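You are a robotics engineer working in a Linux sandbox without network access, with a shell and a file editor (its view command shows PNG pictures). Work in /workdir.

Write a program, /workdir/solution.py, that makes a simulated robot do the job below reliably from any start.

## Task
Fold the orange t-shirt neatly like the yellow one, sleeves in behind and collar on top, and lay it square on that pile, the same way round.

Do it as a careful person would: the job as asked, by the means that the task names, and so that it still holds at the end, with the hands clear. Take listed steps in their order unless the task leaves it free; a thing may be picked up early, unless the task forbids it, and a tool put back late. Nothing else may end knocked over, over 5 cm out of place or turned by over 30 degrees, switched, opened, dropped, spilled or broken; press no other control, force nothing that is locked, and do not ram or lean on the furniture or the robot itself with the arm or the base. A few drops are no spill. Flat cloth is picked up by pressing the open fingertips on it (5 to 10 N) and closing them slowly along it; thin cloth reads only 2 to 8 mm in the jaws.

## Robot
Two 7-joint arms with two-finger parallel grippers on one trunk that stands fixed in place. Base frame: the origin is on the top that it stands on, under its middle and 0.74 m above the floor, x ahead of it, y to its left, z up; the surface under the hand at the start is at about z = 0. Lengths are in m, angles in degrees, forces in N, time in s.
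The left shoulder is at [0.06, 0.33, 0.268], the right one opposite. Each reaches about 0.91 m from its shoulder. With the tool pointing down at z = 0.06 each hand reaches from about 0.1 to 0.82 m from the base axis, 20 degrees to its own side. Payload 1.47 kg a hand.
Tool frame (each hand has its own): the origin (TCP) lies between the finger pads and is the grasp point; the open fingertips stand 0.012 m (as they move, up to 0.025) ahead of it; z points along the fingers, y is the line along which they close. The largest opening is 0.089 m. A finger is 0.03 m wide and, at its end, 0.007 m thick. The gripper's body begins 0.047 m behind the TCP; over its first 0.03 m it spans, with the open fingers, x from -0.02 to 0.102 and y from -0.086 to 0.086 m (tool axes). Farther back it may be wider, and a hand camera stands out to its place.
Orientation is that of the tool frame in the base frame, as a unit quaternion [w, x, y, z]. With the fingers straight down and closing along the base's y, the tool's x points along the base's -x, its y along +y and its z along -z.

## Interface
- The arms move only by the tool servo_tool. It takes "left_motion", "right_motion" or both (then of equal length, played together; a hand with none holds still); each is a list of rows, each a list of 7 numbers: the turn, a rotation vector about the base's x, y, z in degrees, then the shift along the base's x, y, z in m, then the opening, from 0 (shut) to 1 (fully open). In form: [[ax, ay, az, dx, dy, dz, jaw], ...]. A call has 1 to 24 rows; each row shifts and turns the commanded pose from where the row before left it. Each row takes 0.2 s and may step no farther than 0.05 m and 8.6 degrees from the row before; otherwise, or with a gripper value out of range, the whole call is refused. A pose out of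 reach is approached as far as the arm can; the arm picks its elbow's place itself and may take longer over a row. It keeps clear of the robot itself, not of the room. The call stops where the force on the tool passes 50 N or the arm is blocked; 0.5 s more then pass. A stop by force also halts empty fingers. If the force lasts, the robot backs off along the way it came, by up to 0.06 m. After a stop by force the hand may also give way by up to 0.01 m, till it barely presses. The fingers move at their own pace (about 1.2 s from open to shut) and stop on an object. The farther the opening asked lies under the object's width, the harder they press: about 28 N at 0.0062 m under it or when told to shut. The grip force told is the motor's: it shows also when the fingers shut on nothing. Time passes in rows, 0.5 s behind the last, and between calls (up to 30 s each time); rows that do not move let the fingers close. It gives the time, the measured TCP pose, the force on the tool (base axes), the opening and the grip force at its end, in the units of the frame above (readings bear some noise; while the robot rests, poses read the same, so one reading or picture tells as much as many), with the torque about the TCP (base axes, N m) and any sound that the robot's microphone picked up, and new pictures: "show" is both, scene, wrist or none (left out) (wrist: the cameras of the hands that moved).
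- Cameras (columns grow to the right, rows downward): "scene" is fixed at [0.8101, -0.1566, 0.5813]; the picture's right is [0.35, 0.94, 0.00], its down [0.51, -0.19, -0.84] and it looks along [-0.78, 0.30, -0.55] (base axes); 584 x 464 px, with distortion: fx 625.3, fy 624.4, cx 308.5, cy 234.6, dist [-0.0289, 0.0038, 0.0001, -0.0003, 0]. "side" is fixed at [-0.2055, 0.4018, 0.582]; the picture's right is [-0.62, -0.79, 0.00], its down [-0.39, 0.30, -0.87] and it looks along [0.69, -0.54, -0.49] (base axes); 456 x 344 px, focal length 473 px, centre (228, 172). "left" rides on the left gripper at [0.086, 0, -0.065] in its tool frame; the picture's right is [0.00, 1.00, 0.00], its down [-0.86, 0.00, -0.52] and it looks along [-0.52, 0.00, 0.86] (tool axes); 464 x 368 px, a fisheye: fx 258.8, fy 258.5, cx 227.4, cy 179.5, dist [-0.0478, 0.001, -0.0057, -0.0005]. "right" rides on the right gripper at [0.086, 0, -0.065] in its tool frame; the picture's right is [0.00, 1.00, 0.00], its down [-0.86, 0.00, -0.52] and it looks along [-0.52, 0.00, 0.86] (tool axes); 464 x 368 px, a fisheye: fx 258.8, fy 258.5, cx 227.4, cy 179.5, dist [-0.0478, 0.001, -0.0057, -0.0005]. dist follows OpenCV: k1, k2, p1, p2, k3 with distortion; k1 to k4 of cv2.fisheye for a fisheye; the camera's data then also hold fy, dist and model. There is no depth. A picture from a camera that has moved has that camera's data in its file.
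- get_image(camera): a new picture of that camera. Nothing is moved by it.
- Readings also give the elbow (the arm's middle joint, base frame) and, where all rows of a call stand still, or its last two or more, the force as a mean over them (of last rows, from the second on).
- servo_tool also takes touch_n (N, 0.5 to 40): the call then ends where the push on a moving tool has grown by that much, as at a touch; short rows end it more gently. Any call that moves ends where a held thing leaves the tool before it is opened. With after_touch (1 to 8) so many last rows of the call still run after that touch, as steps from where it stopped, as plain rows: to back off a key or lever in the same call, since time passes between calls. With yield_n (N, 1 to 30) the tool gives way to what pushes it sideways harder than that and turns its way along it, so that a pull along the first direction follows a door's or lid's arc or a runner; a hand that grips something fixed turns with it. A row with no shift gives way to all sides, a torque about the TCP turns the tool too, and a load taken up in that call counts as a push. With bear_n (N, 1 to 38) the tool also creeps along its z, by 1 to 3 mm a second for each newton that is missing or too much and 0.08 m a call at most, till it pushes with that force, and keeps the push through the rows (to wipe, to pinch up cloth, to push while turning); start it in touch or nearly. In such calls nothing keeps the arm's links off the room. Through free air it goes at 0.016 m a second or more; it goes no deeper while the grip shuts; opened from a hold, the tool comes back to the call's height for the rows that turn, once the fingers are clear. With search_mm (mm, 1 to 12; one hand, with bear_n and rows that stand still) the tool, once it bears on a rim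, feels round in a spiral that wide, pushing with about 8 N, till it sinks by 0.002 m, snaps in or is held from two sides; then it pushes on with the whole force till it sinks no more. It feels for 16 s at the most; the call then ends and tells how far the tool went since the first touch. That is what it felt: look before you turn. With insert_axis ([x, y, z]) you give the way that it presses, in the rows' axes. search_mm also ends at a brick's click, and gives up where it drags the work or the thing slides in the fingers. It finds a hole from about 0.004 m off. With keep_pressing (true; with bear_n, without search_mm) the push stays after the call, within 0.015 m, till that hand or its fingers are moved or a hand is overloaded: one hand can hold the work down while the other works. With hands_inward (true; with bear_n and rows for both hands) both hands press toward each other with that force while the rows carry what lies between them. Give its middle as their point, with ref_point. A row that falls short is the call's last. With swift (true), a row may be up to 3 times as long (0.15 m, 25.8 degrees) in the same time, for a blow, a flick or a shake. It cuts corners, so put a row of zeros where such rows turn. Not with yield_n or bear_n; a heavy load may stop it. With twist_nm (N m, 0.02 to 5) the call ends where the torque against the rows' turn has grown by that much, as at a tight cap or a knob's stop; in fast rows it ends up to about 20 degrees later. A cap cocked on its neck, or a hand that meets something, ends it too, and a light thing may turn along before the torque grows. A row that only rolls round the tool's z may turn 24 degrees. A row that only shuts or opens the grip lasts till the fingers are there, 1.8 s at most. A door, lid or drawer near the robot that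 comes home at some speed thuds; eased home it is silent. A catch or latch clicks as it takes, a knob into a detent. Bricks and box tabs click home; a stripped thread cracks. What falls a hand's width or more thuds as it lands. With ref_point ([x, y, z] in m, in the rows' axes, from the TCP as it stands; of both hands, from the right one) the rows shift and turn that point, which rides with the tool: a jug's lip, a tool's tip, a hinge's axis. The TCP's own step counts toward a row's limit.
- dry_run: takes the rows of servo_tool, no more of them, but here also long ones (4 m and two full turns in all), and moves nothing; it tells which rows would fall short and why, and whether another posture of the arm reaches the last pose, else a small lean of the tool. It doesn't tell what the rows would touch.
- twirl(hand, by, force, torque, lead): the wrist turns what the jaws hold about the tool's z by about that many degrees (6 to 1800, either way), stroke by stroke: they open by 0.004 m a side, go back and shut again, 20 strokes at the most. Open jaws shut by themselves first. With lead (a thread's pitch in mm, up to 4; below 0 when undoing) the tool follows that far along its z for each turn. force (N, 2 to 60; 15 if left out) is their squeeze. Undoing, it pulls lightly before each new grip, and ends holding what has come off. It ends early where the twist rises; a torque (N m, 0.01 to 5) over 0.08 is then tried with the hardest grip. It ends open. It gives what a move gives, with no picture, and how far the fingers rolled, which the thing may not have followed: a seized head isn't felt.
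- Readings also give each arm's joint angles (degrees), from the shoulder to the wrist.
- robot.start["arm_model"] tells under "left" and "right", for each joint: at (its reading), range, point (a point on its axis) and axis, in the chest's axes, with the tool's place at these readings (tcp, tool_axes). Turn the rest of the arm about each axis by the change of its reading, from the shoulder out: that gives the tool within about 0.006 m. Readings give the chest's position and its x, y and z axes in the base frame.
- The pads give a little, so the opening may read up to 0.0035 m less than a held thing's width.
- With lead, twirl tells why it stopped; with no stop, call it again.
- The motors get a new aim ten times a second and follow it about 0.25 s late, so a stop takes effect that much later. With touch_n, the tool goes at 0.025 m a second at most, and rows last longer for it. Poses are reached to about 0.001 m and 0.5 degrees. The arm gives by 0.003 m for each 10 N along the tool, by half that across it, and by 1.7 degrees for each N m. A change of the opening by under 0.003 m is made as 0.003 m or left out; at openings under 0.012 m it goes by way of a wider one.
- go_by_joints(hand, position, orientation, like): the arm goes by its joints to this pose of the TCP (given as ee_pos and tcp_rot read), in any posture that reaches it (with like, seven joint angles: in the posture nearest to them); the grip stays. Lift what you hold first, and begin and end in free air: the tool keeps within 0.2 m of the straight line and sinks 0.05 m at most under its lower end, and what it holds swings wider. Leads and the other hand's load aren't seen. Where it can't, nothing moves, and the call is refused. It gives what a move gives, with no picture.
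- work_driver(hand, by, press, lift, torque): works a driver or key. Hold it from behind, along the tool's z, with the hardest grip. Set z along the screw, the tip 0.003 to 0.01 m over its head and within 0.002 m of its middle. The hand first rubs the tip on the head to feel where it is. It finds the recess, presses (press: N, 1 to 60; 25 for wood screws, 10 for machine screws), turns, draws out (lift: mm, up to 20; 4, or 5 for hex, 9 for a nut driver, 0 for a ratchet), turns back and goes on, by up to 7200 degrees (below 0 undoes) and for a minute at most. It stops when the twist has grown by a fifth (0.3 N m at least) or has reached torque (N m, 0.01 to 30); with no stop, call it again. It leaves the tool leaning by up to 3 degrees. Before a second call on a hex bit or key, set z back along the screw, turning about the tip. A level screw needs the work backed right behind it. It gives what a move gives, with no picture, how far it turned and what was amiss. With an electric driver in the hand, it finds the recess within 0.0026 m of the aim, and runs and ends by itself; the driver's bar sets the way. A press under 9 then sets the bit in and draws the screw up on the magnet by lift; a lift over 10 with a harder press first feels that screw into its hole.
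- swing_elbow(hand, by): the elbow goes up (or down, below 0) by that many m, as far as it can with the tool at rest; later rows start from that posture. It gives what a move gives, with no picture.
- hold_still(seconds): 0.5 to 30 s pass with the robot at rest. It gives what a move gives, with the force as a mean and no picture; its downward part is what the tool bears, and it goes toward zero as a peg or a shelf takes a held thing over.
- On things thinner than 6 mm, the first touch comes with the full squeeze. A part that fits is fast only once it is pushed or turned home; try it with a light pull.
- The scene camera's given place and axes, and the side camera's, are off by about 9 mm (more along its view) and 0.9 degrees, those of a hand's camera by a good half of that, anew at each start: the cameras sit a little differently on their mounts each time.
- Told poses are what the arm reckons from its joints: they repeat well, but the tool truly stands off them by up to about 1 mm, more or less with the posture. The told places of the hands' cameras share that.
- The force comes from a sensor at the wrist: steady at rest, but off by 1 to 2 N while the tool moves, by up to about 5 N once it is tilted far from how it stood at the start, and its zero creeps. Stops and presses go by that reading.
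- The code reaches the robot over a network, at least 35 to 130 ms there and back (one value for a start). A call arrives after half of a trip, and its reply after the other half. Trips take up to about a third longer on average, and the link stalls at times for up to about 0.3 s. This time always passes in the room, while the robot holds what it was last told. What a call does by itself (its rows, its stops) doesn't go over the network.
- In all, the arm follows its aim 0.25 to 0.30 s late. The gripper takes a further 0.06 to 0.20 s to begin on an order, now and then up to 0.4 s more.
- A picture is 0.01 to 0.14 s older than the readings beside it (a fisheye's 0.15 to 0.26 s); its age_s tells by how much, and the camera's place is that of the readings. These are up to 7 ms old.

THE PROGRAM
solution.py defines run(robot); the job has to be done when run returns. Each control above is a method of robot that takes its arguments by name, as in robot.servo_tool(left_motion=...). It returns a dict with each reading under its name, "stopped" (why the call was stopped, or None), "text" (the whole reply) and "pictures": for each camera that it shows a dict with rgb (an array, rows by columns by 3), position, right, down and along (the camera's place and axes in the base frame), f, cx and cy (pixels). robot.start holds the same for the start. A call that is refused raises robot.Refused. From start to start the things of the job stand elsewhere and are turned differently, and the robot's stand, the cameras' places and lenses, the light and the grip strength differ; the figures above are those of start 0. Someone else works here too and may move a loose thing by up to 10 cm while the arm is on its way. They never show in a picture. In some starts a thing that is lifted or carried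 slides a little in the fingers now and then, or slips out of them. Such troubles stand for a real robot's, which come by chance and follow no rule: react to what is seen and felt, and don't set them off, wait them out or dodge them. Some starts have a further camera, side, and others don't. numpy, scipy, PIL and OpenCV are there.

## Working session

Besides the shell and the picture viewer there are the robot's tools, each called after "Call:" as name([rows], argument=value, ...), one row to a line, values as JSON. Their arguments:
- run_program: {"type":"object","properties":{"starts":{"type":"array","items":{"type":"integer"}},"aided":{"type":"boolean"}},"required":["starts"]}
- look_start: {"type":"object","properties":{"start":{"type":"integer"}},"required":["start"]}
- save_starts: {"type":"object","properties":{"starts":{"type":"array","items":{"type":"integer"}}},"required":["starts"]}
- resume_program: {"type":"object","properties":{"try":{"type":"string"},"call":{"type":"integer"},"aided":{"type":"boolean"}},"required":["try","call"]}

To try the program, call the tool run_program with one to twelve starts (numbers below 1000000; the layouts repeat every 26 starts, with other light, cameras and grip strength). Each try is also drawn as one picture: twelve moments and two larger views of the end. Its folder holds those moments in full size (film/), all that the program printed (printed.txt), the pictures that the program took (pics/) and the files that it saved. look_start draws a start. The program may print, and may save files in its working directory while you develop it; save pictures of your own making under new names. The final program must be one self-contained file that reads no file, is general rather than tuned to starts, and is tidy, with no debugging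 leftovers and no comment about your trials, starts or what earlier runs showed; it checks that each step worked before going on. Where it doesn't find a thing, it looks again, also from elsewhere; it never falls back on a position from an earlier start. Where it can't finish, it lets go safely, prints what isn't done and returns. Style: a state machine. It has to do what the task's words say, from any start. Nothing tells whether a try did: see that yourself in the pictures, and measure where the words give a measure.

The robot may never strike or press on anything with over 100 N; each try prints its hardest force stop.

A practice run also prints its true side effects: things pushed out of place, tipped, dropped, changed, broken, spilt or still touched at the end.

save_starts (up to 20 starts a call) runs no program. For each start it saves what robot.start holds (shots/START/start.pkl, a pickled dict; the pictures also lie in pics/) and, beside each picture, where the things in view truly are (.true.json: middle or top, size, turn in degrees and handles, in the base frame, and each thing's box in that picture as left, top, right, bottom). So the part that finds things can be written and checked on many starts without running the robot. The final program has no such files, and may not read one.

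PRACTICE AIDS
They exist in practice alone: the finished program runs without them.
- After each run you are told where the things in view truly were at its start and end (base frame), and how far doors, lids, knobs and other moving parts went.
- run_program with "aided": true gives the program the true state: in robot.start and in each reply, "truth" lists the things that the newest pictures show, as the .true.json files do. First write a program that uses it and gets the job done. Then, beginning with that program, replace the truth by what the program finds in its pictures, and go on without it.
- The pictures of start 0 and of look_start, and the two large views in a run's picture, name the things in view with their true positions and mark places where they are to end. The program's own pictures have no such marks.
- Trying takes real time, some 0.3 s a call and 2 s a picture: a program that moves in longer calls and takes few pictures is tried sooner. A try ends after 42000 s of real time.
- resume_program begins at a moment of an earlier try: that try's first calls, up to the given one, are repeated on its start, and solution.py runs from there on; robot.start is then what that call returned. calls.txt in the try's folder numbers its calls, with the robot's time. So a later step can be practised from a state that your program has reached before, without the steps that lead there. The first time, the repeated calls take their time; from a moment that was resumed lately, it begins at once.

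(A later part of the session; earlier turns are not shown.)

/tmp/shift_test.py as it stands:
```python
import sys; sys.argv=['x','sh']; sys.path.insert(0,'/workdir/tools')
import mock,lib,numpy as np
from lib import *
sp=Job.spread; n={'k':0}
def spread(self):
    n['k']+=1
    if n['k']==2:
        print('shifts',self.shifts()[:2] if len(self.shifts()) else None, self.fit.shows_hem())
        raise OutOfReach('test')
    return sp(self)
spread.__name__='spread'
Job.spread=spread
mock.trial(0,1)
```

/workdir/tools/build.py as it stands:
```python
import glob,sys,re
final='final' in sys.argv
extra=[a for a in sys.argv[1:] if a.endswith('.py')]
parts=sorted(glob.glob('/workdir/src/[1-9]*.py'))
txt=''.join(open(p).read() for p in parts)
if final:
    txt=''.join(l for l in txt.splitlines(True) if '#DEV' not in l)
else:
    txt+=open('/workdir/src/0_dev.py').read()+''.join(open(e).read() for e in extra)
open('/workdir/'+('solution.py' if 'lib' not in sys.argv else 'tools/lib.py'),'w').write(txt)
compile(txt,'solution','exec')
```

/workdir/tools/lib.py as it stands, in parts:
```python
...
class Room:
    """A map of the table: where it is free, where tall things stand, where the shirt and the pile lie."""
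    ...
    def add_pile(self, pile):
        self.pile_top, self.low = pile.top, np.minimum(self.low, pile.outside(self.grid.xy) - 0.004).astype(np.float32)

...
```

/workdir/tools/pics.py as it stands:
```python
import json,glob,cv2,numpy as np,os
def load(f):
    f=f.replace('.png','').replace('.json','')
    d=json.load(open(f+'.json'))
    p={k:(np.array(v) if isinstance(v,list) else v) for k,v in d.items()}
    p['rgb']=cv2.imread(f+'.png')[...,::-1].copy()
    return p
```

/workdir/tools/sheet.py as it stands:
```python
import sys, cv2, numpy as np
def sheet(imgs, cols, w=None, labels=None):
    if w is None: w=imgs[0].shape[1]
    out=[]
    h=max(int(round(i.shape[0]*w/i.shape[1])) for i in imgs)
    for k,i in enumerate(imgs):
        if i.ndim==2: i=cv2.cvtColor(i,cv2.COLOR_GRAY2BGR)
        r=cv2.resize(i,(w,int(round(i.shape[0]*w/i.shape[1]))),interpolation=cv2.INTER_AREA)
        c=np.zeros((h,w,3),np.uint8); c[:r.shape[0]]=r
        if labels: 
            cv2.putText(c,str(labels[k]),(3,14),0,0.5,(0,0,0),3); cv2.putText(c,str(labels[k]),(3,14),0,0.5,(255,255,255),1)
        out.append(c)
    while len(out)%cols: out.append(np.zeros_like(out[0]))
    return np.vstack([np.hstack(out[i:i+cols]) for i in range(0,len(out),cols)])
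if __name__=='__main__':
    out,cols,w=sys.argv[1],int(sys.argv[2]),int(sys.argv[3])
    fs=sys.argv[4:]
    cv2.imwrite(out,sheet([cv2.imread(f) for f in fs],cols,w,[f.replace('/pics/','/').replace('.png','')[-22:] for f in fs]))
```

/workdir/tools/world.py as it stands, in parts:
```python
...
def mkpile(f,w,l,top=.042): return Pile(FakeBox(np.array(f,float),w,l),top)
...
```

```bash
cd /workdir && cat src/4_sight.py src/0_dev.py; ls runs/029_start210/s*look.pkl
```

```text
# ---------------------------------------------------------------------------------------- seeing

EYE_HEIGHT = 0.58
EYE_PITCH = 17.0  # at this lean the part of the picture that the fingers leave free looks straight down
EYE_PLACE = np.array([0.086, 0.0, -0.065])
FINGER_OUTLINE = np.array([[0.2, 0.11], [0.56, 0.11], [0.9, 0.6], [0.9, 0.9], [0.0, 0.9], [0.0, 0.55], [0.22, 0.55]])


def eye_pose(hand, xy, turn=180.0, height=EYE_HEIGHT):
    """The pose that holds the hand's camera over a point, or as near to it as the arm allows."""
    out = xy - SHOULDERS[hand, :2]
    yaw = bearing(out) + turn
    pose = np.array([0, 0, 0, yaw, *(-EYE_PITCH * heading(yaw))])
    eye = SHOULDERS[hand, :2] + unit(out) * np.clip(norm(out), 0.36, 0.64)
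    place = np.r_[eye, height] - attitude(pose).apply(EYE_PLACE)[0]
    return stance(hand, place[:2], place[2], yaw, pose[4:])[0]


class View:
    """A picture from a hand's camera, with its colours taken relative to the table's."""

    def __init__(self, picture, trim=(0.0, 0.0)):
        self.picture = picture
        self.eye = np.array(picture["position"], float)
        self.axes = self.trimmed_axes(trim)

        rgb = np.log(cv2.GaussianBlur(picture["rgb"].astype(np.float32), (0, 0), 0.7) + 8)
        rows, columns = np.indices(rgb.shape[:2])
        radius = np.hypot(columns - picture["cx"], rows - picture["cy"]) / picture["f"]
        clear = (radius < 0.95).astype(np.uint8)
        for side in (1, -1):
            corners = FINGER_OUTLINE * [side, 1] * picture["f"] + [picture["cx"], picture["cy"]]
            cv2.fillPoly(clear, [corners.astype(np.int32)], 0)
        colour = rgb[..., :2] - rgb[..., 1:]
        warmth = colour.sum(-1)
        low, high = np.percentile(warmth[(clear > 0) & (radius < 0.7)], (8, 30))
        table = np.median(colour[(clear > 0) & (warmth >= low) & (warmth <= high)], 0)
        self.layers = np.dstack([colour - table, clear]).astype(np.float32)

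    def trimmed_axes(self, trim):
        told = np.array([self.picture[name] for name in ("right", "down", "along")], float)
        return Rotation.from_rotvec([*trim, 0], degrees=True).as_matrix() @ told

    def pixels(self, points):
        x, y, z = np.moveaxis((points - self.eye) @ self.axes.T, -1, 0)
        off_axis = np.hypot(x, y) + 1e-9
        angle = np.minimum(np.arctan2(off_axis, z), 1.5)
        scale = angle * np.polyval([*self.picture["dist"][3::-1], 1], angle ** 2) / off_axis
        return (self.picture["cx"] + self.picture["f"] * x * scale, self.picture["cy"] + self.picture["fy"] * y * scale)

    def from_above(self, grid, z):
        """What the picture shows of the cells of a level plane."""
        columns, rows = self.pixels(np.dstack([grid.xy, np.full(grid.xy.shape[:2], z)]))
        return Colours(cv2.remap(self.layers, columns.astype(np.float32), rows.astype(np.float32), cv2.INTER_LINEAR))


class Colours:
    """Masks from the logarithms of red over green and of green over blue, which are 0 on the table."""

    def __init__(self, layers):
        self.layers = layers
        red, green, clear = np.moveaxis(layers, -1, 0)
        self.warmth = warmth = red + green
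        self.seen = clear > 0.99
        self.table = self.seen & (abs(warmth) < 0.2) & (abs(red) < 0.17) & (abs(green) < 0.12)
        self.orange = self.seen & (warmth > 0.85) & (red > 0.4 * warmth) & (red < 0.68 * warmth)
        self.yellow = self.seen & (warmth > 0.62) & (red > 0.17 * warmth) & (red < 0.35 * warmth)
        self.green = self.seen & (green > 0.25) & (red < 0.3 * green - 0.02)
        self.warm = self.seen & (warmth > 0.58) & (red > 0.36 * warmth)

    def completed(self, other):
        return Colours(np.where(self.seen[..., None], self.layers, other.layers))


def camera_trim(views, grid, known):
    """The small turn of a camera at which its pictures, taken as it turned on the spot, agree best."""
    shared = known & grid.grown(np.all([view.from_above(grid, 0.015).seen for view in views], 0), -0.03)

    def mismatch(trim):
        maps = []
        for view in views:
            view.axes = view.trimmed_axes(trim)
            maps.append(cv2.GaussianBlur(np.clip(view.from_above(grid, 0.015).warmth, 0.35, 0.8), (0, 0), 1.5)[shared])
        return np.var(maps, 0).sum()

    found = optimize.minimize(mismatch, np.zeros(2), method="Nelder-Mead",
                              options={"initial_simplex": [[0, 0], [0.6, 0], [0, 0.6]], "xatol": 0.02, "fatol": 1.0})
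    return found.x if norm(found.x) < 3 else np.zeros(2)


def largest(mask, weights=None):
    labels, count = ndimage.label(mask)
    if not count:
        return mask
    sizes = ndimage.sum(mask if weights is None else weights, labels, range(1, count + 1))
    return (labels == 1 + np.argmax(sizes)) & (sizes.max() > 0)


def shirt_mask(grid, colours, allowed):
    """The cells of the orange shirt, its print included."""
    core = grid.opened(colours.orange & allowed, 0.004)
    cloth = grid.opened(colours.warm & allowed, 0.006) | core | (colours.green & allowed)
    cloth = grid.grown(grid.grown(cloth, 0.003), -0.002)
    cloth = ndimage.binary_fill_holes(largest(cloth, core))
    rim = grid.grown(cloth, 0.006) & (colours.warm | colours.green)
    return grid.opened(ndimage.binary_fill_holes(grid.grown(cloth, -0.003) | rim), 0.003)


def yellow_mask(grid, colours, allowed):
    return grid.grown(ndimage.binary_fill_holes(largest(grid.opened(colours.yellow & allowed, 0.004))), 0.002)


class Room:
    """A map of the table: where it is free, where tall things stand, where the shirt and the pile lie."""

    TALL = 0.28  # what is not table, shirt or pile is taken to be this tall, unless the table shows through there
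    VOXEL = 0.01
    grid = Grid((-0.1, -0.9), (0.95, 0.9), 0.005)

    def __init__(self, views=(), known_pile=None, before=None):
        grid, heights = self.grid, np.arange(0, 0.6, self.VOXEL)
        self.pile_top, self.pile_covered = known_pile.top if known_pile else 0.05, False
        self.tall = self.low = self.bare = self.floor = np.zeros(grid.xy.shape[:2], np.float32)
        self.shirt = self.pile = self.allowed = np.zeros(grid.xy.shape[:2], bool)
        self.solid, self.space = False, np.clip(heights - self.TALL, 0, 1)[None, None]
        if not views:
            return
        level = [view.from_above(grid, 0.0) for view in views]
        raised = [view.from_above(grid, 0.02) for view in views]
        free = grid.opened(np.any([c.table for c in level], 0), 0.008)
        free &= largest(free | (before.bare > 0.01) if before else free, free)  # the shirt may cut the table in two
        top = np.zeros(free.shape, np.uint8)
        if free.any():
            cv2.fillConvexPoly(top, cv2.convexHull(np.argwhere(free)[:, ::-1].astype(np.int32)), 1)
        inner = grid.grown(top > 0, -0.01) & ~grid.grown(free, -0.01)

        def agreed(masks):
            return inner & (np.sum(masks, 0) >= np.maximum(0.45 * np.sum([c.seen for c in raised], 0), 1))

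        robot = np.min([norm(grid.xy - place) for place in (*SHOULDERS[:, :2], (0, 0))], 0) - 0.065
        self.shirt = ndimage.binary_fill_holes(largest(grid.opened(
            agreed([c.orange | c.green for c in raised]), 0.008), agreed([c.orange for c in raised])))
        self.pile = ndimage.binary_fill_holes(largest(grid.opened(agreed([c.yellow for c in raised]), 0.008)))
        if known_pile:
            outside = known_pile.outside(grid.xy)
            self.pile_covered = outside[self.shirt].min(initial=1) < 0.005 and outside[self.pile].max(initial=0) < 0.035
            self.pile = outside < 0 if self.pile_covered else self.pile
        near_pile = grid.grown(self.pile, 0.045) & ~free & ~self.shirt
        near_shirt = grid.grown(self.shirt, 0.025) & ~near_pile
        other = grid.opened(~(free | near_pile | near_shirt | self.shirt), 0.007) | (robot < 0)
        self.allowed = grid.grown(top > 0, 0.01) & ~grid.grown(other, -0.01)
        things = grid.opened(other & (robot > 0.07) & (grid.xy[..., 0] > 0.1), 0.007)
        self.solid = self.carved(things, views, [free & c.table | near_shirt & c.orange for c in level])
        if before:  # what the shirt has come to hide still stands there
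            hidden = grid.opened(before.tall < 0, 0.02) & ~free & ~grid.grown(self.pile, 0.02)
            self.solid |= before.solid & self.carved(hidden, views, [free & c.table for c in level])
            things |= hidden
        margin = np.interp(heights, (0.04, 0.12), (0.005, 0.018))
        self.space = (ndimage.distance_transform_edt(~self.solid) * self.VOXEL - margin).astype(np.float32)
        self.tall, self.bare = grid.distance(things), grid.distance(other | things)
        self.low = grid.distance(self.pile | grid.opened(near_pile, 0.007))
        self.floor = np.minimum(self.bare, self.low)

    def add_pile(self, pile):
        self.pile_top, self.low = pile.top, np.minimum(self.low, pile.outside(self.grid.xy) - 0.004).astype(np.float32)

    def carved(self, footprint, views, grounds):
        """The space over a footprint that may be filled, as no view sees the ground through it."""
        places, grounds = self.grid.xy[::2, ::2], [self.grid.grown(ground, -0.005).astype(np.float32) for ground in grounds]
        solid = np.zeros((*places.shape[:2], round(0.6 / self.VOXEL)), bool)
        for layer in range(round(self.TALL / self.VOXEL), -1, -1):
            passed = [self.grid.read(ground, view.eye[:2] + (places - view.eye[:2]) / max(1 - layer * self.VOXEL / view.eye[2], 0.1))
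                      for view, ground in zip(views, grounds)]
            solid[..., layer] = solid[..., layer + 1] | footprint[::2, ::2] & (np.max(passed, 0) < 0.9)
        return solid

    def tall_gap(self, balls, radii):
        index = np.moveaxis(balls - np.r_[self.grid.low, 0], -1, 0) / self.VOXEL
        return (ndimage.map_coordinates(self.space, index, order=1, mode="nearest") - radii).min(-1)

    def low_gap(self, balls, radii):
        over_table = (balls[..., 2] - radii)[..., 1:].min(-1) - 0.008  # the first ball is the fingertips
        balls, radii = balls[..., :len(HAND_BALLS), :], radii[:len(HAND_BALLS)]
        aside = np.maximum(self.grid.read(self.low, balls[..., :2]), 0)
        return np.minimum((np.hypot(aside, np.maximum(balls[..., 2] - self.pile_top, 0)) - radii).min(-1), over_table)

    def height(self, places):
        """How high the ground may be under the fingers at these places."""
        return self.pile_top * (self.grid.read(self.low, np.atleast_2d(places)).min(-1) < 0.03)

    def on_brink(self, places):
        """Whether fingers at any of these places might bear on the pile's edge."""
        return (abs(self.grid.read(self.low, np.atleast_2d(places))) < 0.022).any()

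    def middle(self, mask):
        return self.grid.xy[mask].mean(0)


def log(*a):
    with open("log.txt", "a") as f, np.printoptions(precision=3, suppress=True, linewidth=250):
        print(*[round(float(x), 3) if isinstance(x, (float, np.floating)) else x for x in a], file=f)


def log_move(arms, hands, aim, options):
    r = arms.reading
    log("  mv t=%.0f" % r["time_s"], r["stopped"] or "", *options, *[
        "| %s %s f%s w%.1f e%s j%s%s" % (HANDS[h][0], np.r_[arms.poses[h, :3] * 1000, arms.poses[h, 3:]].round().astype(int).tolist(),
                               np.round(r[HANDS[h] + "_contact_force"]).astype(int).tolist(), arms.widths[h] * 1000,
                               (arms.elbows[h] * 100).round().astype(int).tolist(), np.round(r[HANDS[h] + "_joint angles"]).astype(int).tolist(),
                               " SHORT %.0f" % (1000 * norm(aim[h, :3] - arms.poses[h, :3])) if norm(aim[h, :3] - arms.poses[h, :3]) > 0.01 else "")
        for h in hands])


def rgb_above(view, grid, z):
    c, r = view.pixels(np.dstack([grid.xy, np.full(grid.xy.shape[:2], z)]))
    return cv2.remap(np.ascontiguousarray(view.picture["rgb"][..., ::-1]), c.astype(np.float32), r.astype(np.float32), cv2.INTER_CUBIC)


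def room_image(room):
    im = np.full((*room.tall.shape, 3), 225, np.uint8)
    im[room.floor < 0] = 170
    im[room.tall < 0] = (110, 60, 60)
    im[room.low < 0] = (200, 255, 255)
    im[room.pile] = (0, 220, 220)
    im[room.shirt] = (0, 120, 255)
    return im


def stash(name, shape, **more):
    import pickle
    pickle.dump(dict(picture=shape.view.picture, axes=shape.view.axes, z=shape.z, low=shape.grid.low, mask=np.packbits(shape.mask), size=shape.mask.shape, **more), open("s%02d_%s.pkl" % (keep.__defaults__[0][0], name), "wb"))


def keep(name, im, n=[0]):
    n[0] += 1
    cv2.imwrite("k%02d_%s.png" % (n[0], name), im)
    log("  pic", n[0], name)


def shape_image(shape, fit=None, marks=(), box=None):
    g = shape.grid
    im = rgb_above(shape.view, g, shape.z)
    P = lambda p: (int(round((p[1] - g.low[1]) / g.cell)), int(round((p[0] - g.low[0]) / g.cell)))
    for p in shape.rim[::5]:
        im[P(p)[::-1]] = (255, 255, 255)
    if fit is not None:
        for p, m in zip(on_table(fit.frame, *(PATTERN.points * fit.scale).T), shape.matches(fit.frame, 0.012, fit.scale)[0]):
            cv2.circle(im, P(p), 1, (0, 255, 0) if m > 0.5 else (255, 0, 0), -1)
    if box is not None:
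        c = on_table(box.frame, np.array([1, 1, -1, -1]) * box.width / 2, np.array([0, 1, 1, 0]) * box.length)
        for p in c:
            cv2.drawMarker(im, P(p), (255, 0, 0), cv2.MARKER_CROSS, 7)
        cv2.circle(im, P(on_table(box.frame, 0, box.length + 0.02)), 2, (0, 0, 255), -1)
    for p in marks:
        cv2.circle(im, P(p), 3, (255, 0, 255), 1)
    c = P(shape.middle); r = 150
    im = cv2.copyMakeBorder(im, r, r, r, r, 0)[c[1]:c[1] + 2 * r, c[0]:c[0] + 2 * r].copy()
    if fit is not None:
        cv2.putText(im, "%.2f c%.2f s%.0f,%.0f" % (fit.score, fit.cover, fit.sleeves[0] * 1e4, fit.sleeves[1] * 1e4), (3, im.shape[0] - 6), 0, 0.7, (255, 255, 255), 2)
    return im
runs/029_start210/s05_look.pkl
runs/029_start210/s08_look.pkl
runs/029_start210/s11_look.pkl
runs/029_start210/s20_look.pkl
runs/029_start210/s23_look.pkl
runs/029_start210/s26_look.pkl
runs/029_start210/s29_look.pkl
runs/029_start210/s38_look.pkl
runs/029_start210/s41_look.pkl
runs/029_start210/s44_look.pkl
runs/029_start210/s47_look.pkl
runs/029_start210/s56_look.pkl
runs/029_start210/s59_look.pkl
runs/029_start210/s62_look.pkl
runs/029_start210/s65_look.pkl
```

```bash
cd /workdir && cat > tools/allrooms.py <<'E'
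"""room + pile of every layout, from the first stash of a recent run"""
import sys,glob,pickle,os; sys.path.insert(0,'/workdir/tools')
import lib; from lib import *
from world import mkpile
def room_from(f):
    s=pickle.load(open(f,'rb')); r=Room()
    if 'space' not in s['room']: return None
    for k,v in s['room'].items():
        if k!='grid': setattr(r,k,v.astype(np.float32) if getattr(v,'dtype',0)==np.float16 else v)
    q=s['pile']; p=mkpile(*((q['frame'],q['width'],q['length']) if isinstance(q,dict) else q),.04)
    r.add_pile(p); return r,p
def room_of(k):
    for d in sorted(glob.glob('/workdir/runs/0[2-9]?_start*'),reverse=True):
        fs=sorted(glob.glob(d+'/s*_look.pkl'))
        if int(d.split('start')[1])%26==k and fs:
            got=room_from(fs[0])
            if got: return got
if __name__=='__main__':
    print([k for k in range(26) if room_of(k)])
E
sed -i "s#^PIC=load.*#PIC=pickle.load(open('/workdir/runs/029_start210/s05_look.pkl','rb'))['picture']#" tools/mock.py
python tools/allrooms.py; sed -i 's/mock.trial(0,1)/mock.trial(2,1)/' /tmp/shift_test.py; OMP_NUM_THREADS=1 timeout 500 python /tmp/shift_test.py 2>&1 | tail; grep -E "STATE|SETBACK" /tmp/mock/sh/log.txt | tail -30
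```

```text
[1, 2, 3, 4, 11, 14, 15, 17, 19, 20, 21, 22]
shifts [[-0.00496509 -0.03315818]
 [-0.02996509 -0.00815818]] True
The shirt lies folded on the pile.
2 1 91s sim 243 t150:1 !test fetch h-15:2 f:1 f:2 h:1 p:1/0.0 | NEAT
STATE prepare 0
STATE gauge 24.2
STATE inspect 30.1
STATE spread 36.1
STATE inspect 62.7
STATE spread 70.7
SETBACK test 
STATE shift 70.7
STATE inspect 81.0
STATE spread 88.0
STATE inspect 116.5
STATE fold_side 135.5
STATE fold_side 155.3
STATE halve 177.8
STATE stack 202.3
STATE check 234.6
```

```bash
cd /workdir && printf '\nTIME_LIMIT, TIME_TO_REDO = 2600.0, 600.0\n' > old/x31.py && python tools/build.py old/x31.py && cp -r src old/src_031
```

```text
(no output)
```

Call:
run_program(starts=[234,235,236,237,238,239,240,241,242,243,244,245])

```text
start 234: the program ran to its end; ended at 378 s after 205 calls; force stops 0; side effects: none; picture: runs/031_start234/film.png
truly, at the start (base frame, m): orange t-shirt middle [0.342, 0.032, 0.026], its own corners (two of the hem, then the upper outer ends) [[0.361, 0.034, 0.001], [0.306, 0.072, 0.001], [0.271, 0.095, 0.005], [0.433, -0.006, 0.001]], the middle of its top edge [0.293, 0.137, 0.001], 24% lying open; folded yellow t-shirt middle [0.396, -0.349, 0.031], turned -71.0 degrees; folded white t-shirt middle [0.405, -0.339, 0.01], turned -74.0 degrees
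truly, at the end (base frame, m): orange t-shirt middle [0.375, -0.35, 0.058], its own corners (two of the hem, then the upper outer ends) [[0.445, -0.284, 0.049], [0.472, -0.357, 0.059], [0.404, -0.383, 0.063], [0.401, -0.349, 0.056]], the middle of its top edge [0.477, -0.305, 0.043], 25% lying open
The shirt lies folded on the pile.

start 235: the program ran to its end; ended at 1863 s after 905 calls; force stops 0; side effects: none; picture: runs/031_start235/film.png
truly, at the start (base frame, m): orange t-shirt middle [0.527, 0.189, 0.026], its own corners (two of the hem, then the upper outer ends) [[0.517, 0.173, 0.001], [0.58, 0.195, 0.001], [0.619, 0.21, 0.005], [0.442, 0.138, 0.001]], the middle of its top edge [0.64, 0.168, 0.001], 24% lying open; wringer leaflet middle [0.56, -0.251, 0.133], turned 0.0 degrees; folded yellow t-shirt middle [0.289, 0.188, 0.031], turned 171.0 degrees; folded white t-shirt middle [0.286, 0.178, 0.01], turned 168.0 degrees
truly, at the end (base frame, m): orange t-shirt middle [0.287, 0.187, 0.057], its own corners (two of the hem, then the upper outer ends) [[0.326, 0.105, 0.055], [0.239, 0.128, 0.064], [0.227, 0.188, 0.052], [0.296, 0.128, 0.066]], the middle of its top edge [0.273, 0.078, 0.043], 27% lying open
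The shirt lies folded on the pile.

start 236: the program ran to its end; ended at 722 s after 413 calls; force stops 0; side effects: none; picture: runs/031_start236/film.png
truly, at the start (base frame, m): orange t-shirt middle [0.265, -0.059, 0.026], its own corners (two of the hem, then the upper outer ends) [[0.281, -0.071, 0.001], [0.264, -0.006, 0.001], [0.253, 0.035, 0.005], [0.308, -0.148, 0.001]], the middle of its top edge [0.297, 0.051, 0.001], 24% lying open; folded yellow t-shirt middle [0.285, -0.428, 0.031], turned -85.0 degrees; folded white t-shirt middle [0.297, -0.42, 0.01], turned -88.0 degrees; wringer leaflet middle [0.701, -0.09, 0.133], turned 90.0 degrees
truly, at the end (base frame, m): orange t-shirt middle [0.268, -0.428, 0.059], its own corners (two of the hem, then the upper outer ends) [[0.345, -0.392, 0.054], [0.338, -0.445, 0.056], [0.313, -0.481, 0.062], [0.292, -0.443, 0.069]], the middle of its top edge [0.376, -0.414, 0.043], 25% lying open
The shirt lies folded on the pile.

start 237: the program ran to its end; ended at 665 s after 362 calls; force stops 0; side effects: none; picture: runs/031_start237/film.png
truly, at the start (base frame, m): orange t-shirt middle [0.299, 0.054, 0.026], its own corners (two of the hem, then the upper outer ends) [[0.318, 0.05, 0.001], [0.276, 0.102, 0.001], [0.249, 0.135, 0.005], [0.375, -0.009, 0.001]], the middle of its top edge [0.283, 0.168, 0.001], 24% lying open; folded yellow t-shirt middle [0.29, -0.279, 0.031], turned -80.0 degrees; folded white t-shirt middle [0.3, -0.267, 0.01], turned -82.0 degrees; wringer leaflet middle [0.701, 0.01, 0.133], turned 90.0 degrees
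truly, at the end (base frame, m): orange t-shirt middle [0.263, -0.284, 0.06], its own corners (two of the hem, then the upper outer ends) [[0.334, -0.25, 0.045], [0.337, -0.286, 0.045], [0.279, -0.303, 0.065], [0.261, -0.281, 0.052]], the middle of its top edge [0.375, -0.257, 0.043], 24% lying open; folded yellow t-shirt middle [0.289, -0.279, 0.031], turned -80.0 degrees
The shirt lies folded on the pile.

start 238: the program ran to its end; ended at 2184 s after 1923 calls; force stops 1, the hardest at 107 N; side effects: none; picture: runs/031_start238/film.png
truly, at the start (base frame, m): orange t-shirt middle [0.302, -0.161, 0.026], its own corners (two of the hem, then the upper outer ends) [[0.317, -0.174, 0.001], [0.304, -0.108, 0.001], [0.296, -0.067, 0.005], [0.34, -0.253, 0.001]], the middle of its top edge [0.341, -0.053, 0.001], 24% lying open; wringer leaflet middle [0.701, -0.19, 0.133], turned 90.0 degrees; folded yellow t-shirt middle [0.183, -0.533, 0.031], turned -120.0 degrees; folded white t-shirt middle [0.192, -0.53, 0.01], turned -123.0 degrees
truly, at the end (base frame, m): orange t-shirt middle [0.344, 0.053, 0.009], its own corners (two of the hem, then the upper outer ends) [[0.269, 0.258, 0.013], [0.547, 0.173, 0.026], [0.409, -0.068, 0.001], [0.189, 0.003, 0.004]], the middle of its top edge [0.223, -0.113, 0.015], 61% lying open; wringer leaflet middle [0.701, -0.19, 0.133], turned 90.0 degrees
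Not done: the shirt is not folded and not on the pile (no free way for the hands)

start 239: the program ran to its end; ended at 569 s after 280 calls; force stops 0; side effects: none; picture: runs/031_start239/film.png
truly, at the start (base frame, m): orange t-shirt middle [0.326, 0.343, 0.026], its own corners (two of the hem, then the upper outer ends) [[0.344, 0.34, 0.001], [0.301, 0.391, 0.001], [0.274, 0.423, 0.005], [0.403, 0.282, 0.001]], the middle of its top edge [0.306, 0.457, 0.001], 24% lying open; folded yellow t-shirt middle [0.203, 0.021, 0.031], turned -101.0 degrees; folded white t-shirt middle [0.213, 0.019, 0.01], turned -104.0 degrees
truly, at the end (base frame, m): orange t-shirt middle [0.191, 0.036, 0.057], its own corners (two of the hem, then the upper outer ends) [[0.294, 0.069, 0.055], [0.268, -0.005, 0.053], [0.213, 0.009, 0.051], [0.212, 0.035, 0.047]], the middle of its top edge [0.293, 0.005, 0.043], 25% lying open
The shirt lies folded on the pile.

start 240: the program ran to its end; ended at 1352 s after 815 calls; force stops 0; side effects: none; picture: runs/031_start240/film.png
truly, at the start (base frame, m): orange t-shirt middle [0.37, 0.028, 0.026], its own corners (two of the hem, then the upper outer ends) [[0.387, 0.02, 0.001], [0.358, 0.08, 0.001], [0.34, 0.118, 0.005], [0.429, -0.051, 0.001]], the middle of its top edge [0.38, 0.143, 0.001], 24% lying open; folded yellow t-shirt middle [0.257, -0.198, 0.031], turned -93.0 degrees; folded white t-shirt middle [0.267, -0.197, 0.01], turned -95.0 degrees
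truly, at the end (base frame, m): orange t-shirt middle [0.231, -0.206, 0.06], its own corners (two of the hem, then the upper outer ends) [[0.308, -0.191, 0.044], [0.286, -0.228, 0.054], [0.256, -0.166, 0.071], [0.223, -0.246, 0.052]], the middle of its top edge [0.362, -0.2, 0.044], 24% lying open
The shirt lies folded on the pile.

start 241: the program ran to its end; ended at 507 s after 277 calls; force stops 0; side effects: none; picture: runs/031_start241/film.png
truly, at the start (base frame, m): orange t-shirt middle [0.204, 0.036, 0.026], its own corners (two of the hem, then the upper outer ends) [[0.185, 0.04, 0.001], [0.226, -0.012, 0.001], [0.253, -0.045, 0.005], [0.129, 0.1, 0.001]], the middle of its top edge [0.219, -0.078, 0.001], 24% lying open; folded yellow t-shirt middle [0.384, 0.343, 0.031], turned 123.0 degrees; folded white t-shirt middle [0.379, 0.338, 0.01], turned 120.0 degrees
truly, at the end (base frame, m): orange t-shirt middle [0.398, 0.35, 0.056], its own corners (two of the hem, then the upper outer ends) [[0.345, 0.276, 0.047], [0.314, 0.337, 0.046], [0.332, 0.332, 0.055], [0.341, 0.374, 0.053]], the middle of its top edge [0.3, 0.274, 0.043], 26% lying open
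The shirt lies folded on the pile.

start 242: the program ran to its end; ended at 377 s after 204 calls; force stops 0; side effects: none; picture: runs/031_start242/film.png
truly, at the start (base frame, m): orange t-shirt middle [0.215, -0.137, 0.026], its own corners (two of the hem, then the upper outer ends) [[0.232, -0.144, 0.001], [0.2, -0.086, 0.001], [0.179, -0.049, 0.005], [0.279, -0.213, 0.001]], the middle of its top edge [0.218, -0.022, 0.001], 24% lying open; folded yellow t-shirt middle [0.354, -0.469, 0.031], turned -77.0 degrees; folded white t-shirt middle [0.364, -0.457, 0.01], turned -79.0 degrees; wringer leaflet middle [0.701, -0.19, 0.133], turned 90.0 degrees
truly, at the end (base frame, m): orange t-shirt middle [0.337, -0.47, 0.059], its own corners (two of the hem, then the upper outer ends) [[0.415, -0.396, 0.053], [0.423, -0.491, 0.049], [0.395, -0.529, 0.062], [0.342, -0.43, 0.057]], the middle of its top edge [0.442, -0.454, 0.043], 26% lying open
The shirt lies folded on the pile.

start 243: the program ran to its end; ended at 370 s after 208 calls; force stops 0; side effects: none; picture: runs/031_start243/film.png
truly, at the start (base frame, m): orange t-shirt middle [0.235, -0.003, 0.026], its own corners (two of the hem, then the upper outer ends) [[0.249, -0.016, 0.001], [0.241, 0.05, 0.001], [0.235, 0.092, 0.005], [0.266, -0.096, 0.001]], the middle of its top edge [0.281, 0.103, 0.001], 24% lying open; folded yellow t-shirt middle [0.396, -0.289, 0.031], turned -90.0 degrees; folded white t-shirt middle [0.406, -0.286, 0.01], turned -93.0 degrees; wringer leaflet middle [0.751, -0.04, 0.133], turned 90.0 degrees
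truly, at the end (base frame, m): orange t-shirt middle [0.38, -0.29, 0.058], its own corners (two of the hem, then the upper outer ends) [[0.464, -0.268, 0.051], [0.464, -0.32, 0.047], [0.415, -0.299, 0.049], [0.401, -0.323, 0.056]], the middle of its top edge [0.493, -0.294, 0.043], 24% lying open
The shirt lies folded on the pile.

start 244: the program ran to its end; ended at 882 s after 655 calls; force stops 0; side effects: none; picture: runs/031_start244/film.png
truly, at the start (base frame, m): orange t-shirt middle [0.289, 0.163, 0.026], its own corners (two of the hem, then the upper outer ends) [[0.308, 0.165, 0.001], [0.253, 0.203, 0.001], [0.219, 0.227, 0.005], [0.38, 0.124, 0.001]], the middle of its top edge [0.241, 0.268, 0.001], 24% lying open; folded yellow t-shirt middle [0.261, -0.164, 0.031], turned -59.0 degrees; folded white t-shirt middle [0.266, -0.159, 0.01], turned -62.0 degrees; wringer leaflet middle [0.701, 0.11, 0.133], turned 90.0 degrees
truly, at the end (base frame, m): orange t-shirt middle [0.257, -0.189, 0.055], its own corners (two of the hem, then the upper outer ends) [[0.318, -0.11, 0.044], [0.34, -0.166, 0.05], [0.309, -0.18, 0.06], [0.279, -0.165, 0.048]], the middle of its top edge [0.346, -0.15, 0.038], 25% lying open
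Not done: the shirt is not folded and not on the pile (a shirt does not show whole)

start 245: the program ran to its end; ended at 2694 s after 1336 calls; force stops 0; side effects: none; picture: runs/031_start245/film.png
truly, at the start (base frame, m): orange t-shirt middle [0.325, 0.324, 0.026], its own corners (two of the hem, then the upper outer ends) [[0.341, 0.314, 0.001], [0.318, 0.377, 0.001], [0.303, 0.416, 0.005], [0.377, 0.24, 0.001]], the middle of its top edge [0.345, 0.437, 0.001], 24% lying open; folded yellow t-shirt middle [0.234, -0.035, 0.031], turned -106.0 degrees; folded white t-shirt middle [0.244, -0.034, 0.01], turned -109.0 degrees; wringer leaflet middle [0.751, 0.26, 0.133], turned 90.0 degrees
truly, at the end (base frame, m): orange t-shirt middle [0.221, -0.031, 0.058], its own corners (two of the hem, then the upper outer ends) [[0.307, -0.045, 0.047], [0.288, -0.071, 0.05], [0.251, -0.084, 0.068], [0.242, 0.01, 0.063]], the middle of its top edge [0.322, -0.066, 0.045], 25% lying open
The shirt lies folded on the pile.
```

```bash
cd /workdir; for s in $(seq 234 245); do echo "== $s"; grep -E "^verdict|^SETBACK" runs/031_start$s/log.txt | cut -c1-150 | uniq -c | tail -n 14; done
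```

```text
== 234
      1 verdict NEAT [0.71 0.6  0.43 0.74 0.33 0.   0.33 0.  ]
== 235
      1 SETBACK stopped in row 17 (right hand): the arm was blocked (forearm on something outside); the commanded pose is now the measured one 
      1 SETBACK the fingers caught no cloth 
      1 SETBACK stopped in row 3 (right hand): the held thing left the tool; the commanded pose is now the measured one 
      1 verdict a part of it sticks out; its collar is not in the middle [0.81 0.56 0.48 1.37 0.9  0.   1.35 0.  ]
      1 verdict NEAT [0.53 0.27 0.46 0.89 0.6  0.   0.39 0.  ]
== 236
      1 verdict it is not square [0.31 0.57 0.56 0.61 1.3  0.   0.29 0.  ]
      1 verdict NEAT [0.48 0.57 0.39 0.62 0.9  0.   0.41 0.  ]
== 237
      1 SETBACK the fingers caught no cloth 
      1 verdict NEAT [0.19 0.44 0.71 0.42 0.14 0.   0.42 0.  ]
== 238
      1 SETBACK the arms cannot make this move 
      1 SETBACK the cloth slipped from the fingers 
      1 verdict a part of it sticks out; it is not square [0.78 0.45 0.51 1.07 2.   0.   0.19 0.  ]
      2 SETBACK the arms cannot make this move 
      1 verdict it stands out over the pile; its size is not the pile's; a part of it sticks out; it is not square [1.66 0.42 1.55 1.3  3.   0.   0.88 0.12]
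      1 SETBACK the arms cannot make this move 
     13 SETBACK no free way for the hands 
== 239
      1 verdict NEAT [0.97 0.55 0.52 0.35 0.5  0.   0.32 0.  ]
== 240
      1 verdict it is not square [0.41 0.71 0.35 0.78 1.5  0.   0.2  0.  ]
      1 verdict it is not square [0.65 0.59 0.08 0.76 1.8  0.   0.29 0.  ]
      1 verdict NEAT [0.24 0.89 0.53 0.7  0.32 0.   0.47 0.  ]
== 241
      1 verdict NEAT [0.63 0.69 0.55 0.64 0.8  0.   0.59 0.  ]
== 242
      1 verdict NEAT [0.76 0.43 0.25 0.54 0.6  0.   0.42 0.  ]
== 243
      1 verdict NEAT [0.01 0.49 0.47 0.45 0.08 0.   0.08 0.  ]
== 244
      1 SETBACK the arms cannot make this move 
      1 verdict it stands out over the pile; it lies short of the pile's edge; it is not square; the pile has been moved from under it [1.16 1.27 0.36 0.64 1.
     13 SETBACK a shirt does not show whole 
== 245
      1 SETBACK the fingers caught no cloth 
      1 verdict it stands out over the pile; its size is not the pile's; a part of it sticks out [1.2  0.68 1.23 1.35 0.1  0.   0.31 0.  ]
      2 SETBACK a hand fell short 
      1 SETBACK the cloth slipped from the fingers 
      1 SETBACK a hand fell short 
      1 verdict NEAT [0.25 0.55 0.4  0.48 0.5  0.   0.38 0.  ]
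```

```bash
cd /workdir && cat tools/zoom.py; cat /tmp/res.py
```

```text
"""zoom.py RUN pattern size half starts: high-res top views from the stashed pictures"""
import sys,glob,pickle; sys.path.insert(0,'/workdir/tools')
from lib import *
from sheet import sheet
def get(f):
    d=pickle.load(open(f,'rb')); v=View(d['picture']); v.axes=d['axes']
    m=np.unpackbits(d['mask'])[:d['size'][0]*d['size'][1]].reshape(d['size'])>0
    g=Grid(d['low'],d['low']+(np.array(d['size'])-.5)*.002,.002); return d,v,g,m
if __name__=='__main__':
    run,pat,w,h=sys.argv[1],sys.argv[2],int(sys.argv[3]),float(sys.argv[4]); ims=[];L=[]
    for dd in sorted(glob.glob(f'/workdir/runs/{run}_start*'),key=lambda d:int(d.split('start')[1])):
        s=dd.split('start')[1]
        if len(sys.argv)>5 and s not in sys.argv[5:]: continue
        for p in pat.split('|'):
          for f in sorted(glob.glob(dd+f'/s*_{p}.pkl'),key=lambda f:int(f.split('/s')[-1].split('_')[0]))[-3:]:
            d,v,g,m=get(f); c=g.xy[m].mean(0); fr=d['pile']['frame'] if p=='result' else d['frame'] if 'frame' in d else d['fit'][0]
            if p=='result': c=on_table(d['pile']['frame'],0,d['pile']['length']/2)
            a=np.linspace(h,-h,w); xy=on_table([*c,fr[2]],*np.meshgrid(a,a))
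            cc,r=v.pixels(np.dstack([xy,np.full((w,w),d['z'])])); im=cv2.remap(np.ascontiguousarray(d['picture']['rgb'][...,::-1]),cc.astype(np.float32),r.astype(np.float32),cv2.INTER_CUBIC)
            im=np.clip(im*(200/np.percentile(im[...,2],90)),0,255).astype(np.uint8)
            if p=='result':
                k=w/2/h; cv2.rectangle(im,(int(w/2-.0945*k),int(w/2-.1145*k)),(int(w/2+.0945*k),int(w/2+.1145*k)),(255,0,0),1)
            ims.append(im); L.append(s+' '+p)
    cv2.imwrite('/workdir/view/a.png',sheet(ims,1560//w,w,L))
import sys,glob; sys.path.insert(0,'/workdir/tools')
from zoom import *
ims=[];L=[]
for a in sys.argv[1:]:
    run,s,n=a.split(':'); f=sorted(glob.glob(f'/workdir/runs/{run}_start{s}/s*_result.pkl'),key=lambda f:int(f.split('/s')[-1].split('_')[0]))[int(n)]
    d,v,g,m=get(f); fr=d['pile']['frame']; c=on_table(fr,0,d['pile']['length']/2); w=385; h=.15
    t=np.linspace(h,-h,w); xy=on_table([*c,fr[2]],*np.meshgrid(t,t))
    cc,r=v.pixels(np.dstack([xy,np.full((w,w),d['z'])])); im=cv2.remap(np.ascontiguousarray(d['picture']['rgb'][...,::-1]),cc.astype(np.float32),r.astype(np.float32),cv2.INTER_CUBIC)
    ims.append(np.clip((im/np.percentile(im[...,2],90))**1.5*220,0,255).astype(np.uint8)); L.append(a)
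cv2.imwrite('/workdir/view/a.png',sheet(ims,4,385,L))
```

```bash
cd /workdir && cp /tmp/res.py tools/res.py && python tools/res.py $(for s in $(seq 234 245); do echo 031:$s:-1; done)
```

```text
(no output)
```

View /workdir/view/a.png

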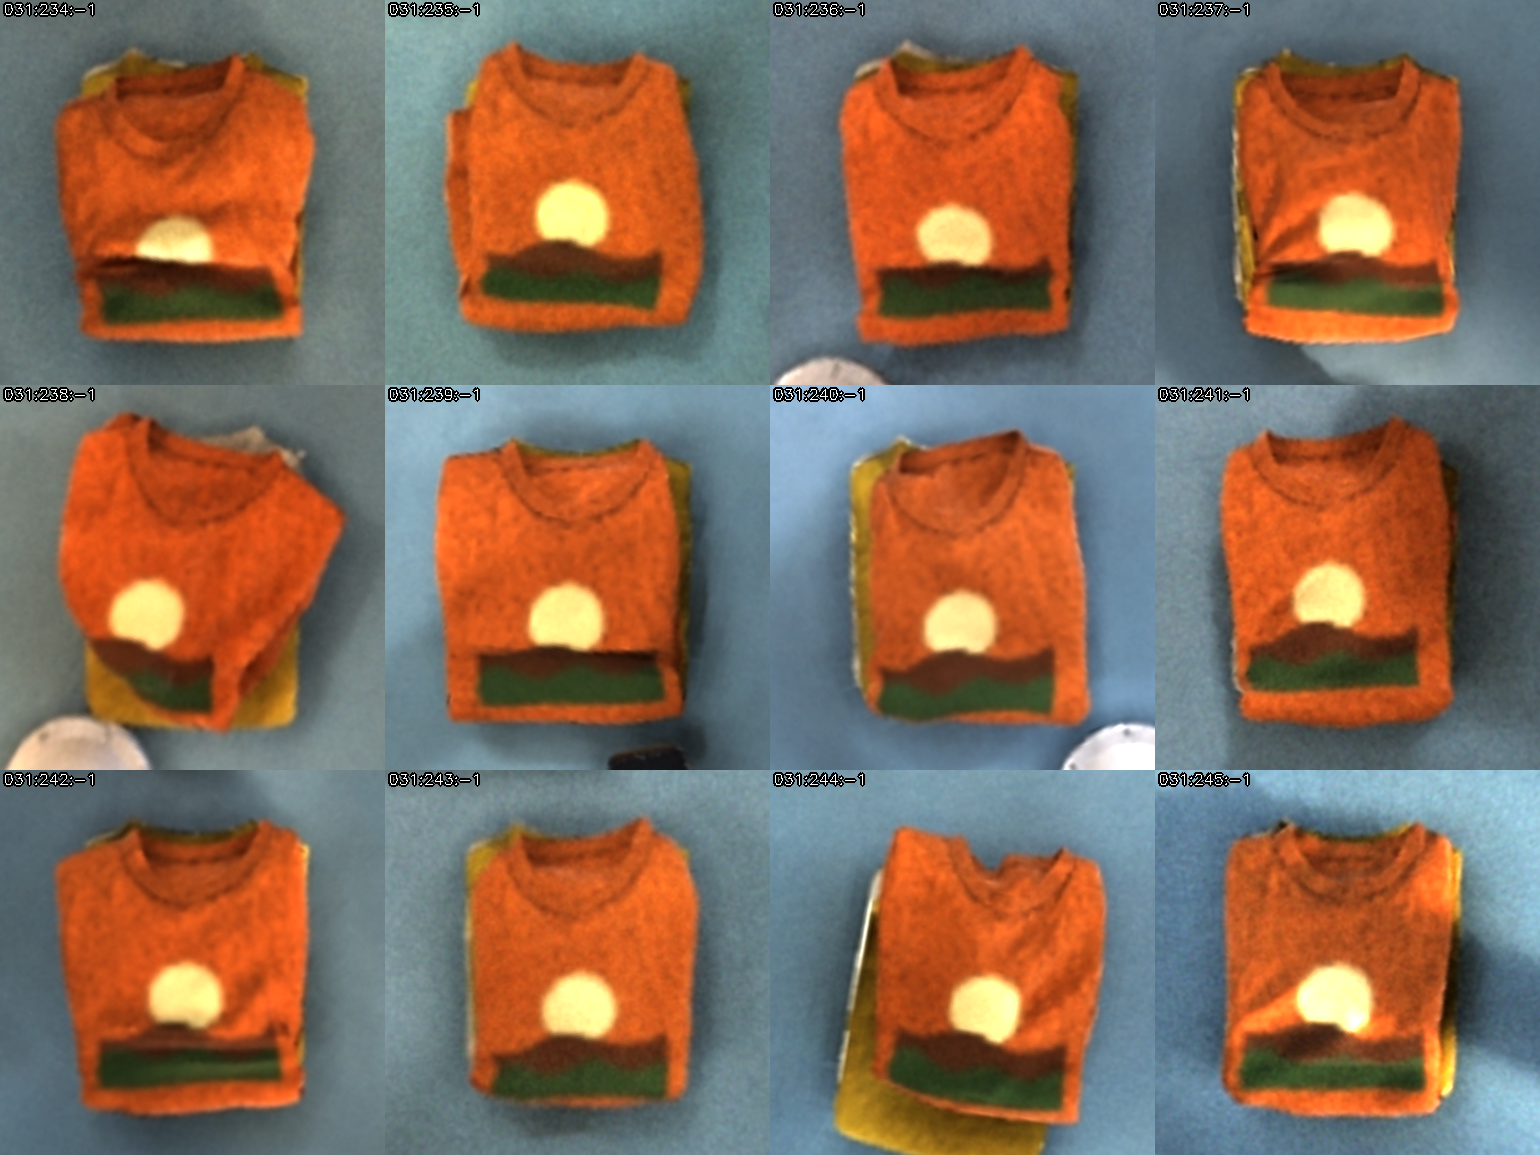

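```bash
cd /workdir && grep -vE "^  mv|^  pic|^dry|^choose" runs/031_start244/log.txt | cut -c1-220 | head -70
```

```text
STATE prepare 0.0
trims [-0.15  -0.215  0.762 -0.66 ]
STATE gauge 36.8
felt 0.041
STATE inspect 58.9
pile [ 0.256 -0.166] 32.095 0.182 0.216 z 0.041 ends [ 0 98] fill 0.99 [0.009 0.004 0.004 0.003]
fit [  0.301   0.026 128.067] [0.993 0.982] 0.224 0.286 [0. 0.] print False [0.  0.3 0.  0.  0.  0.  0.  0.9] foldcost 62.858
STATE spread 99.3
hang tips pick [0.214 0.255 0.402 0.117] start [  0.294   0.042   0.4   165.      0.125] end [  0.388   0.39    0.04  165.      0.125] (0, 1)
taut 0.15
STATE inspect 136.3
pile [ 0.256 -0.166] 31.705 0.182 0.216 z 0.041 ends [ 0 87] fill 0.988 [0.009 0.004 0.003 0.003]
fit [ 0.377  0.061 97.288] [0.953 0.999] 0.558 0.875 [19.16 22.12] print False [0.8 0.9 0.  0.  0.3 0.  0.5 1. ] foldcost 46.102
STATE spread 159.2
hang hem pick [0.246 0.057 0.504 0.085] start [  0.291  -0.069   0.46  -15.      0.14 ] end [  0.4     0.336   0.04  -15.      0.14 ] (0, 1)
taut 0.142
STATE inspect 213.7
fit [  0.427   0.353 259.884] [1.018 1.021] 0.812 0.978 [38.72 38.92] print False [0.7 0.6 0.8 0.4 0.8 0.9 1.  1. ] foldcost 45.0
STATE fold_side 239.5
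side [  0.426   0.349 259.771] [1.017 1.024] 0.822 [39.04 38.24] extents [[159, 159, 159, 160, 204, 200, 197], [159, 160, 162, 162, 205, 207, 192]] -0.013 0.428
flap 1 0.15 0.021 to 0.03
flap 1 0.151 0.059 to 0.029
flap 1 0.192 0.32 to 0.006
flap 1 0.19 0.345 to 0.008
flap 1 0.193 0.294 to 0.005
flap 1 0.157 0.318 to 0.041
SETBACK the arms cannot make this move 
STATE inspect 243.2
fit [  0.426   0.349 259.733] [1.015 1.022] 0.812 0.977 [39.36 39.28] print False [0.7 0.7 0.8 0.5 0.8 0.9 1.  1. ] foldcost 60.357
STATE spread 252.7
hang hem pick [0.287 0.381 0.567 0.329] start [ 0.103  0.288  0.46  60.     0.14 ] end [ 0.467  0.079  0.04  60.     0.14 ] (0, 1)
taut 0.153
STATE inspect 306.4
pile [ 0.256 -0.166] 31.926 0.182 0.217 z 0.041 ends [ 0 70] fill 0.988 [0.008 0.004 0.003 0.003]
fit [  0.487   0.085 150.508] [1.036 1.053] 0.886 0.982 [33.92 38.04] print False [0.9 0.9 0.8 0.7 0.8 1.  1.  1. ] foldcost 17.0
STATE fold_side 326.5
side [  0.487   0.084 150.527] [1.039 1.055] 0.907 [33.08 37.68] extents [[159, 163, 163, 163, 201, 199, 198], [161, 163, 165, 167, 196, 208, 198]] -0.006 0.439
flap 1 0.151 0.023 to 0.029
flap 1 0.154 0.061 to 0.026
flap 1 0.192 0.315 to 0.006
flap 1 0.191 0.341 to 0.008
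flap 1 0.194 0.293 to 0.005
flap 1 0.157 0.319 to 0.041
STATE fold_side 358.6
side [  0.485   0.074 150.403] [1.04  1.058] 0.914 [ 0.  42.8] extents [[76, 79, 79, 80, 81, 81, 83], [161, 162, 164, 166, 197, 211, 202]] -0.004 0.443
flap -1 -0.154 0.02 to -0.03
flap -1 -0.154 0.059 to -0.03
flap -1 -0.208 0.297 to 0.006
flap -1 -0.202 0.319 to 0.0
flap -1 -0.207 0.282 to 0.005
flap -1 -0.172 0.299 to -0.03
STATE halve 391.3
strip [  0.49    0.082 149.403] 0.16 0.424 1.008 [0.013 0.008 0.004 0.004] extents [[78, 80, 79, 81, 82, 84, 87], [74, 80, 81, 81, 81, 83, 83]]
STATE stack 430.8
part
pile [ 0.257 -0.166] 31.702 0.181 0.215 z 0.041 ends [  0 108] fill 0.995 [0.011 0.005 0.003 0.003]
packet [  0.305   0.192 150.903] 0.167 0.206 0.994 [0.006 0.002 0.003 0.003]
hang packet pick [0.324 0.258 0.258 0.141] start [  0.511   0.329   0.258 137.095   0.067] end [  0.348   0.154   0.04  137.095   0.067] (1, 1)
STATE haul 489.9
pile [ 0.257 -0.166] 31.892 0.181 0.215 z 0.041 ends [  0 102] fill 0.995 [0.009 0.005 0.003 0.003]
packet [ 0.33   0.142 42.595] 0.171 0.215 1.002 [0.011 0.006 0.004 0.007]
tow 1 [ 0.342  0.153  0.037 42.595] [ 0.185 -0.21   0.077 31.892]
STATE check 543.1
result [-0.004 -0.004] -7.5 0.171 0.208 0.972 [0.007 0.009 0.003 0.004] beyond [-0.01  -0.024  0.013  0.016] motif -0.003 0.023 astray 0.052
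verdict it stands out over the pile; it lies short of the pile's edge; it is not square; the pile has been moved from under it [1.16 1.27 0.36 0.64 1.5  0.   0.28 2.08]
STATE inspect 553.8
SETBACK a shirt does not show whole 
STATE inspect 577.8
SETBACK a shirt does not show whole 
STATE inspect 599.3
```

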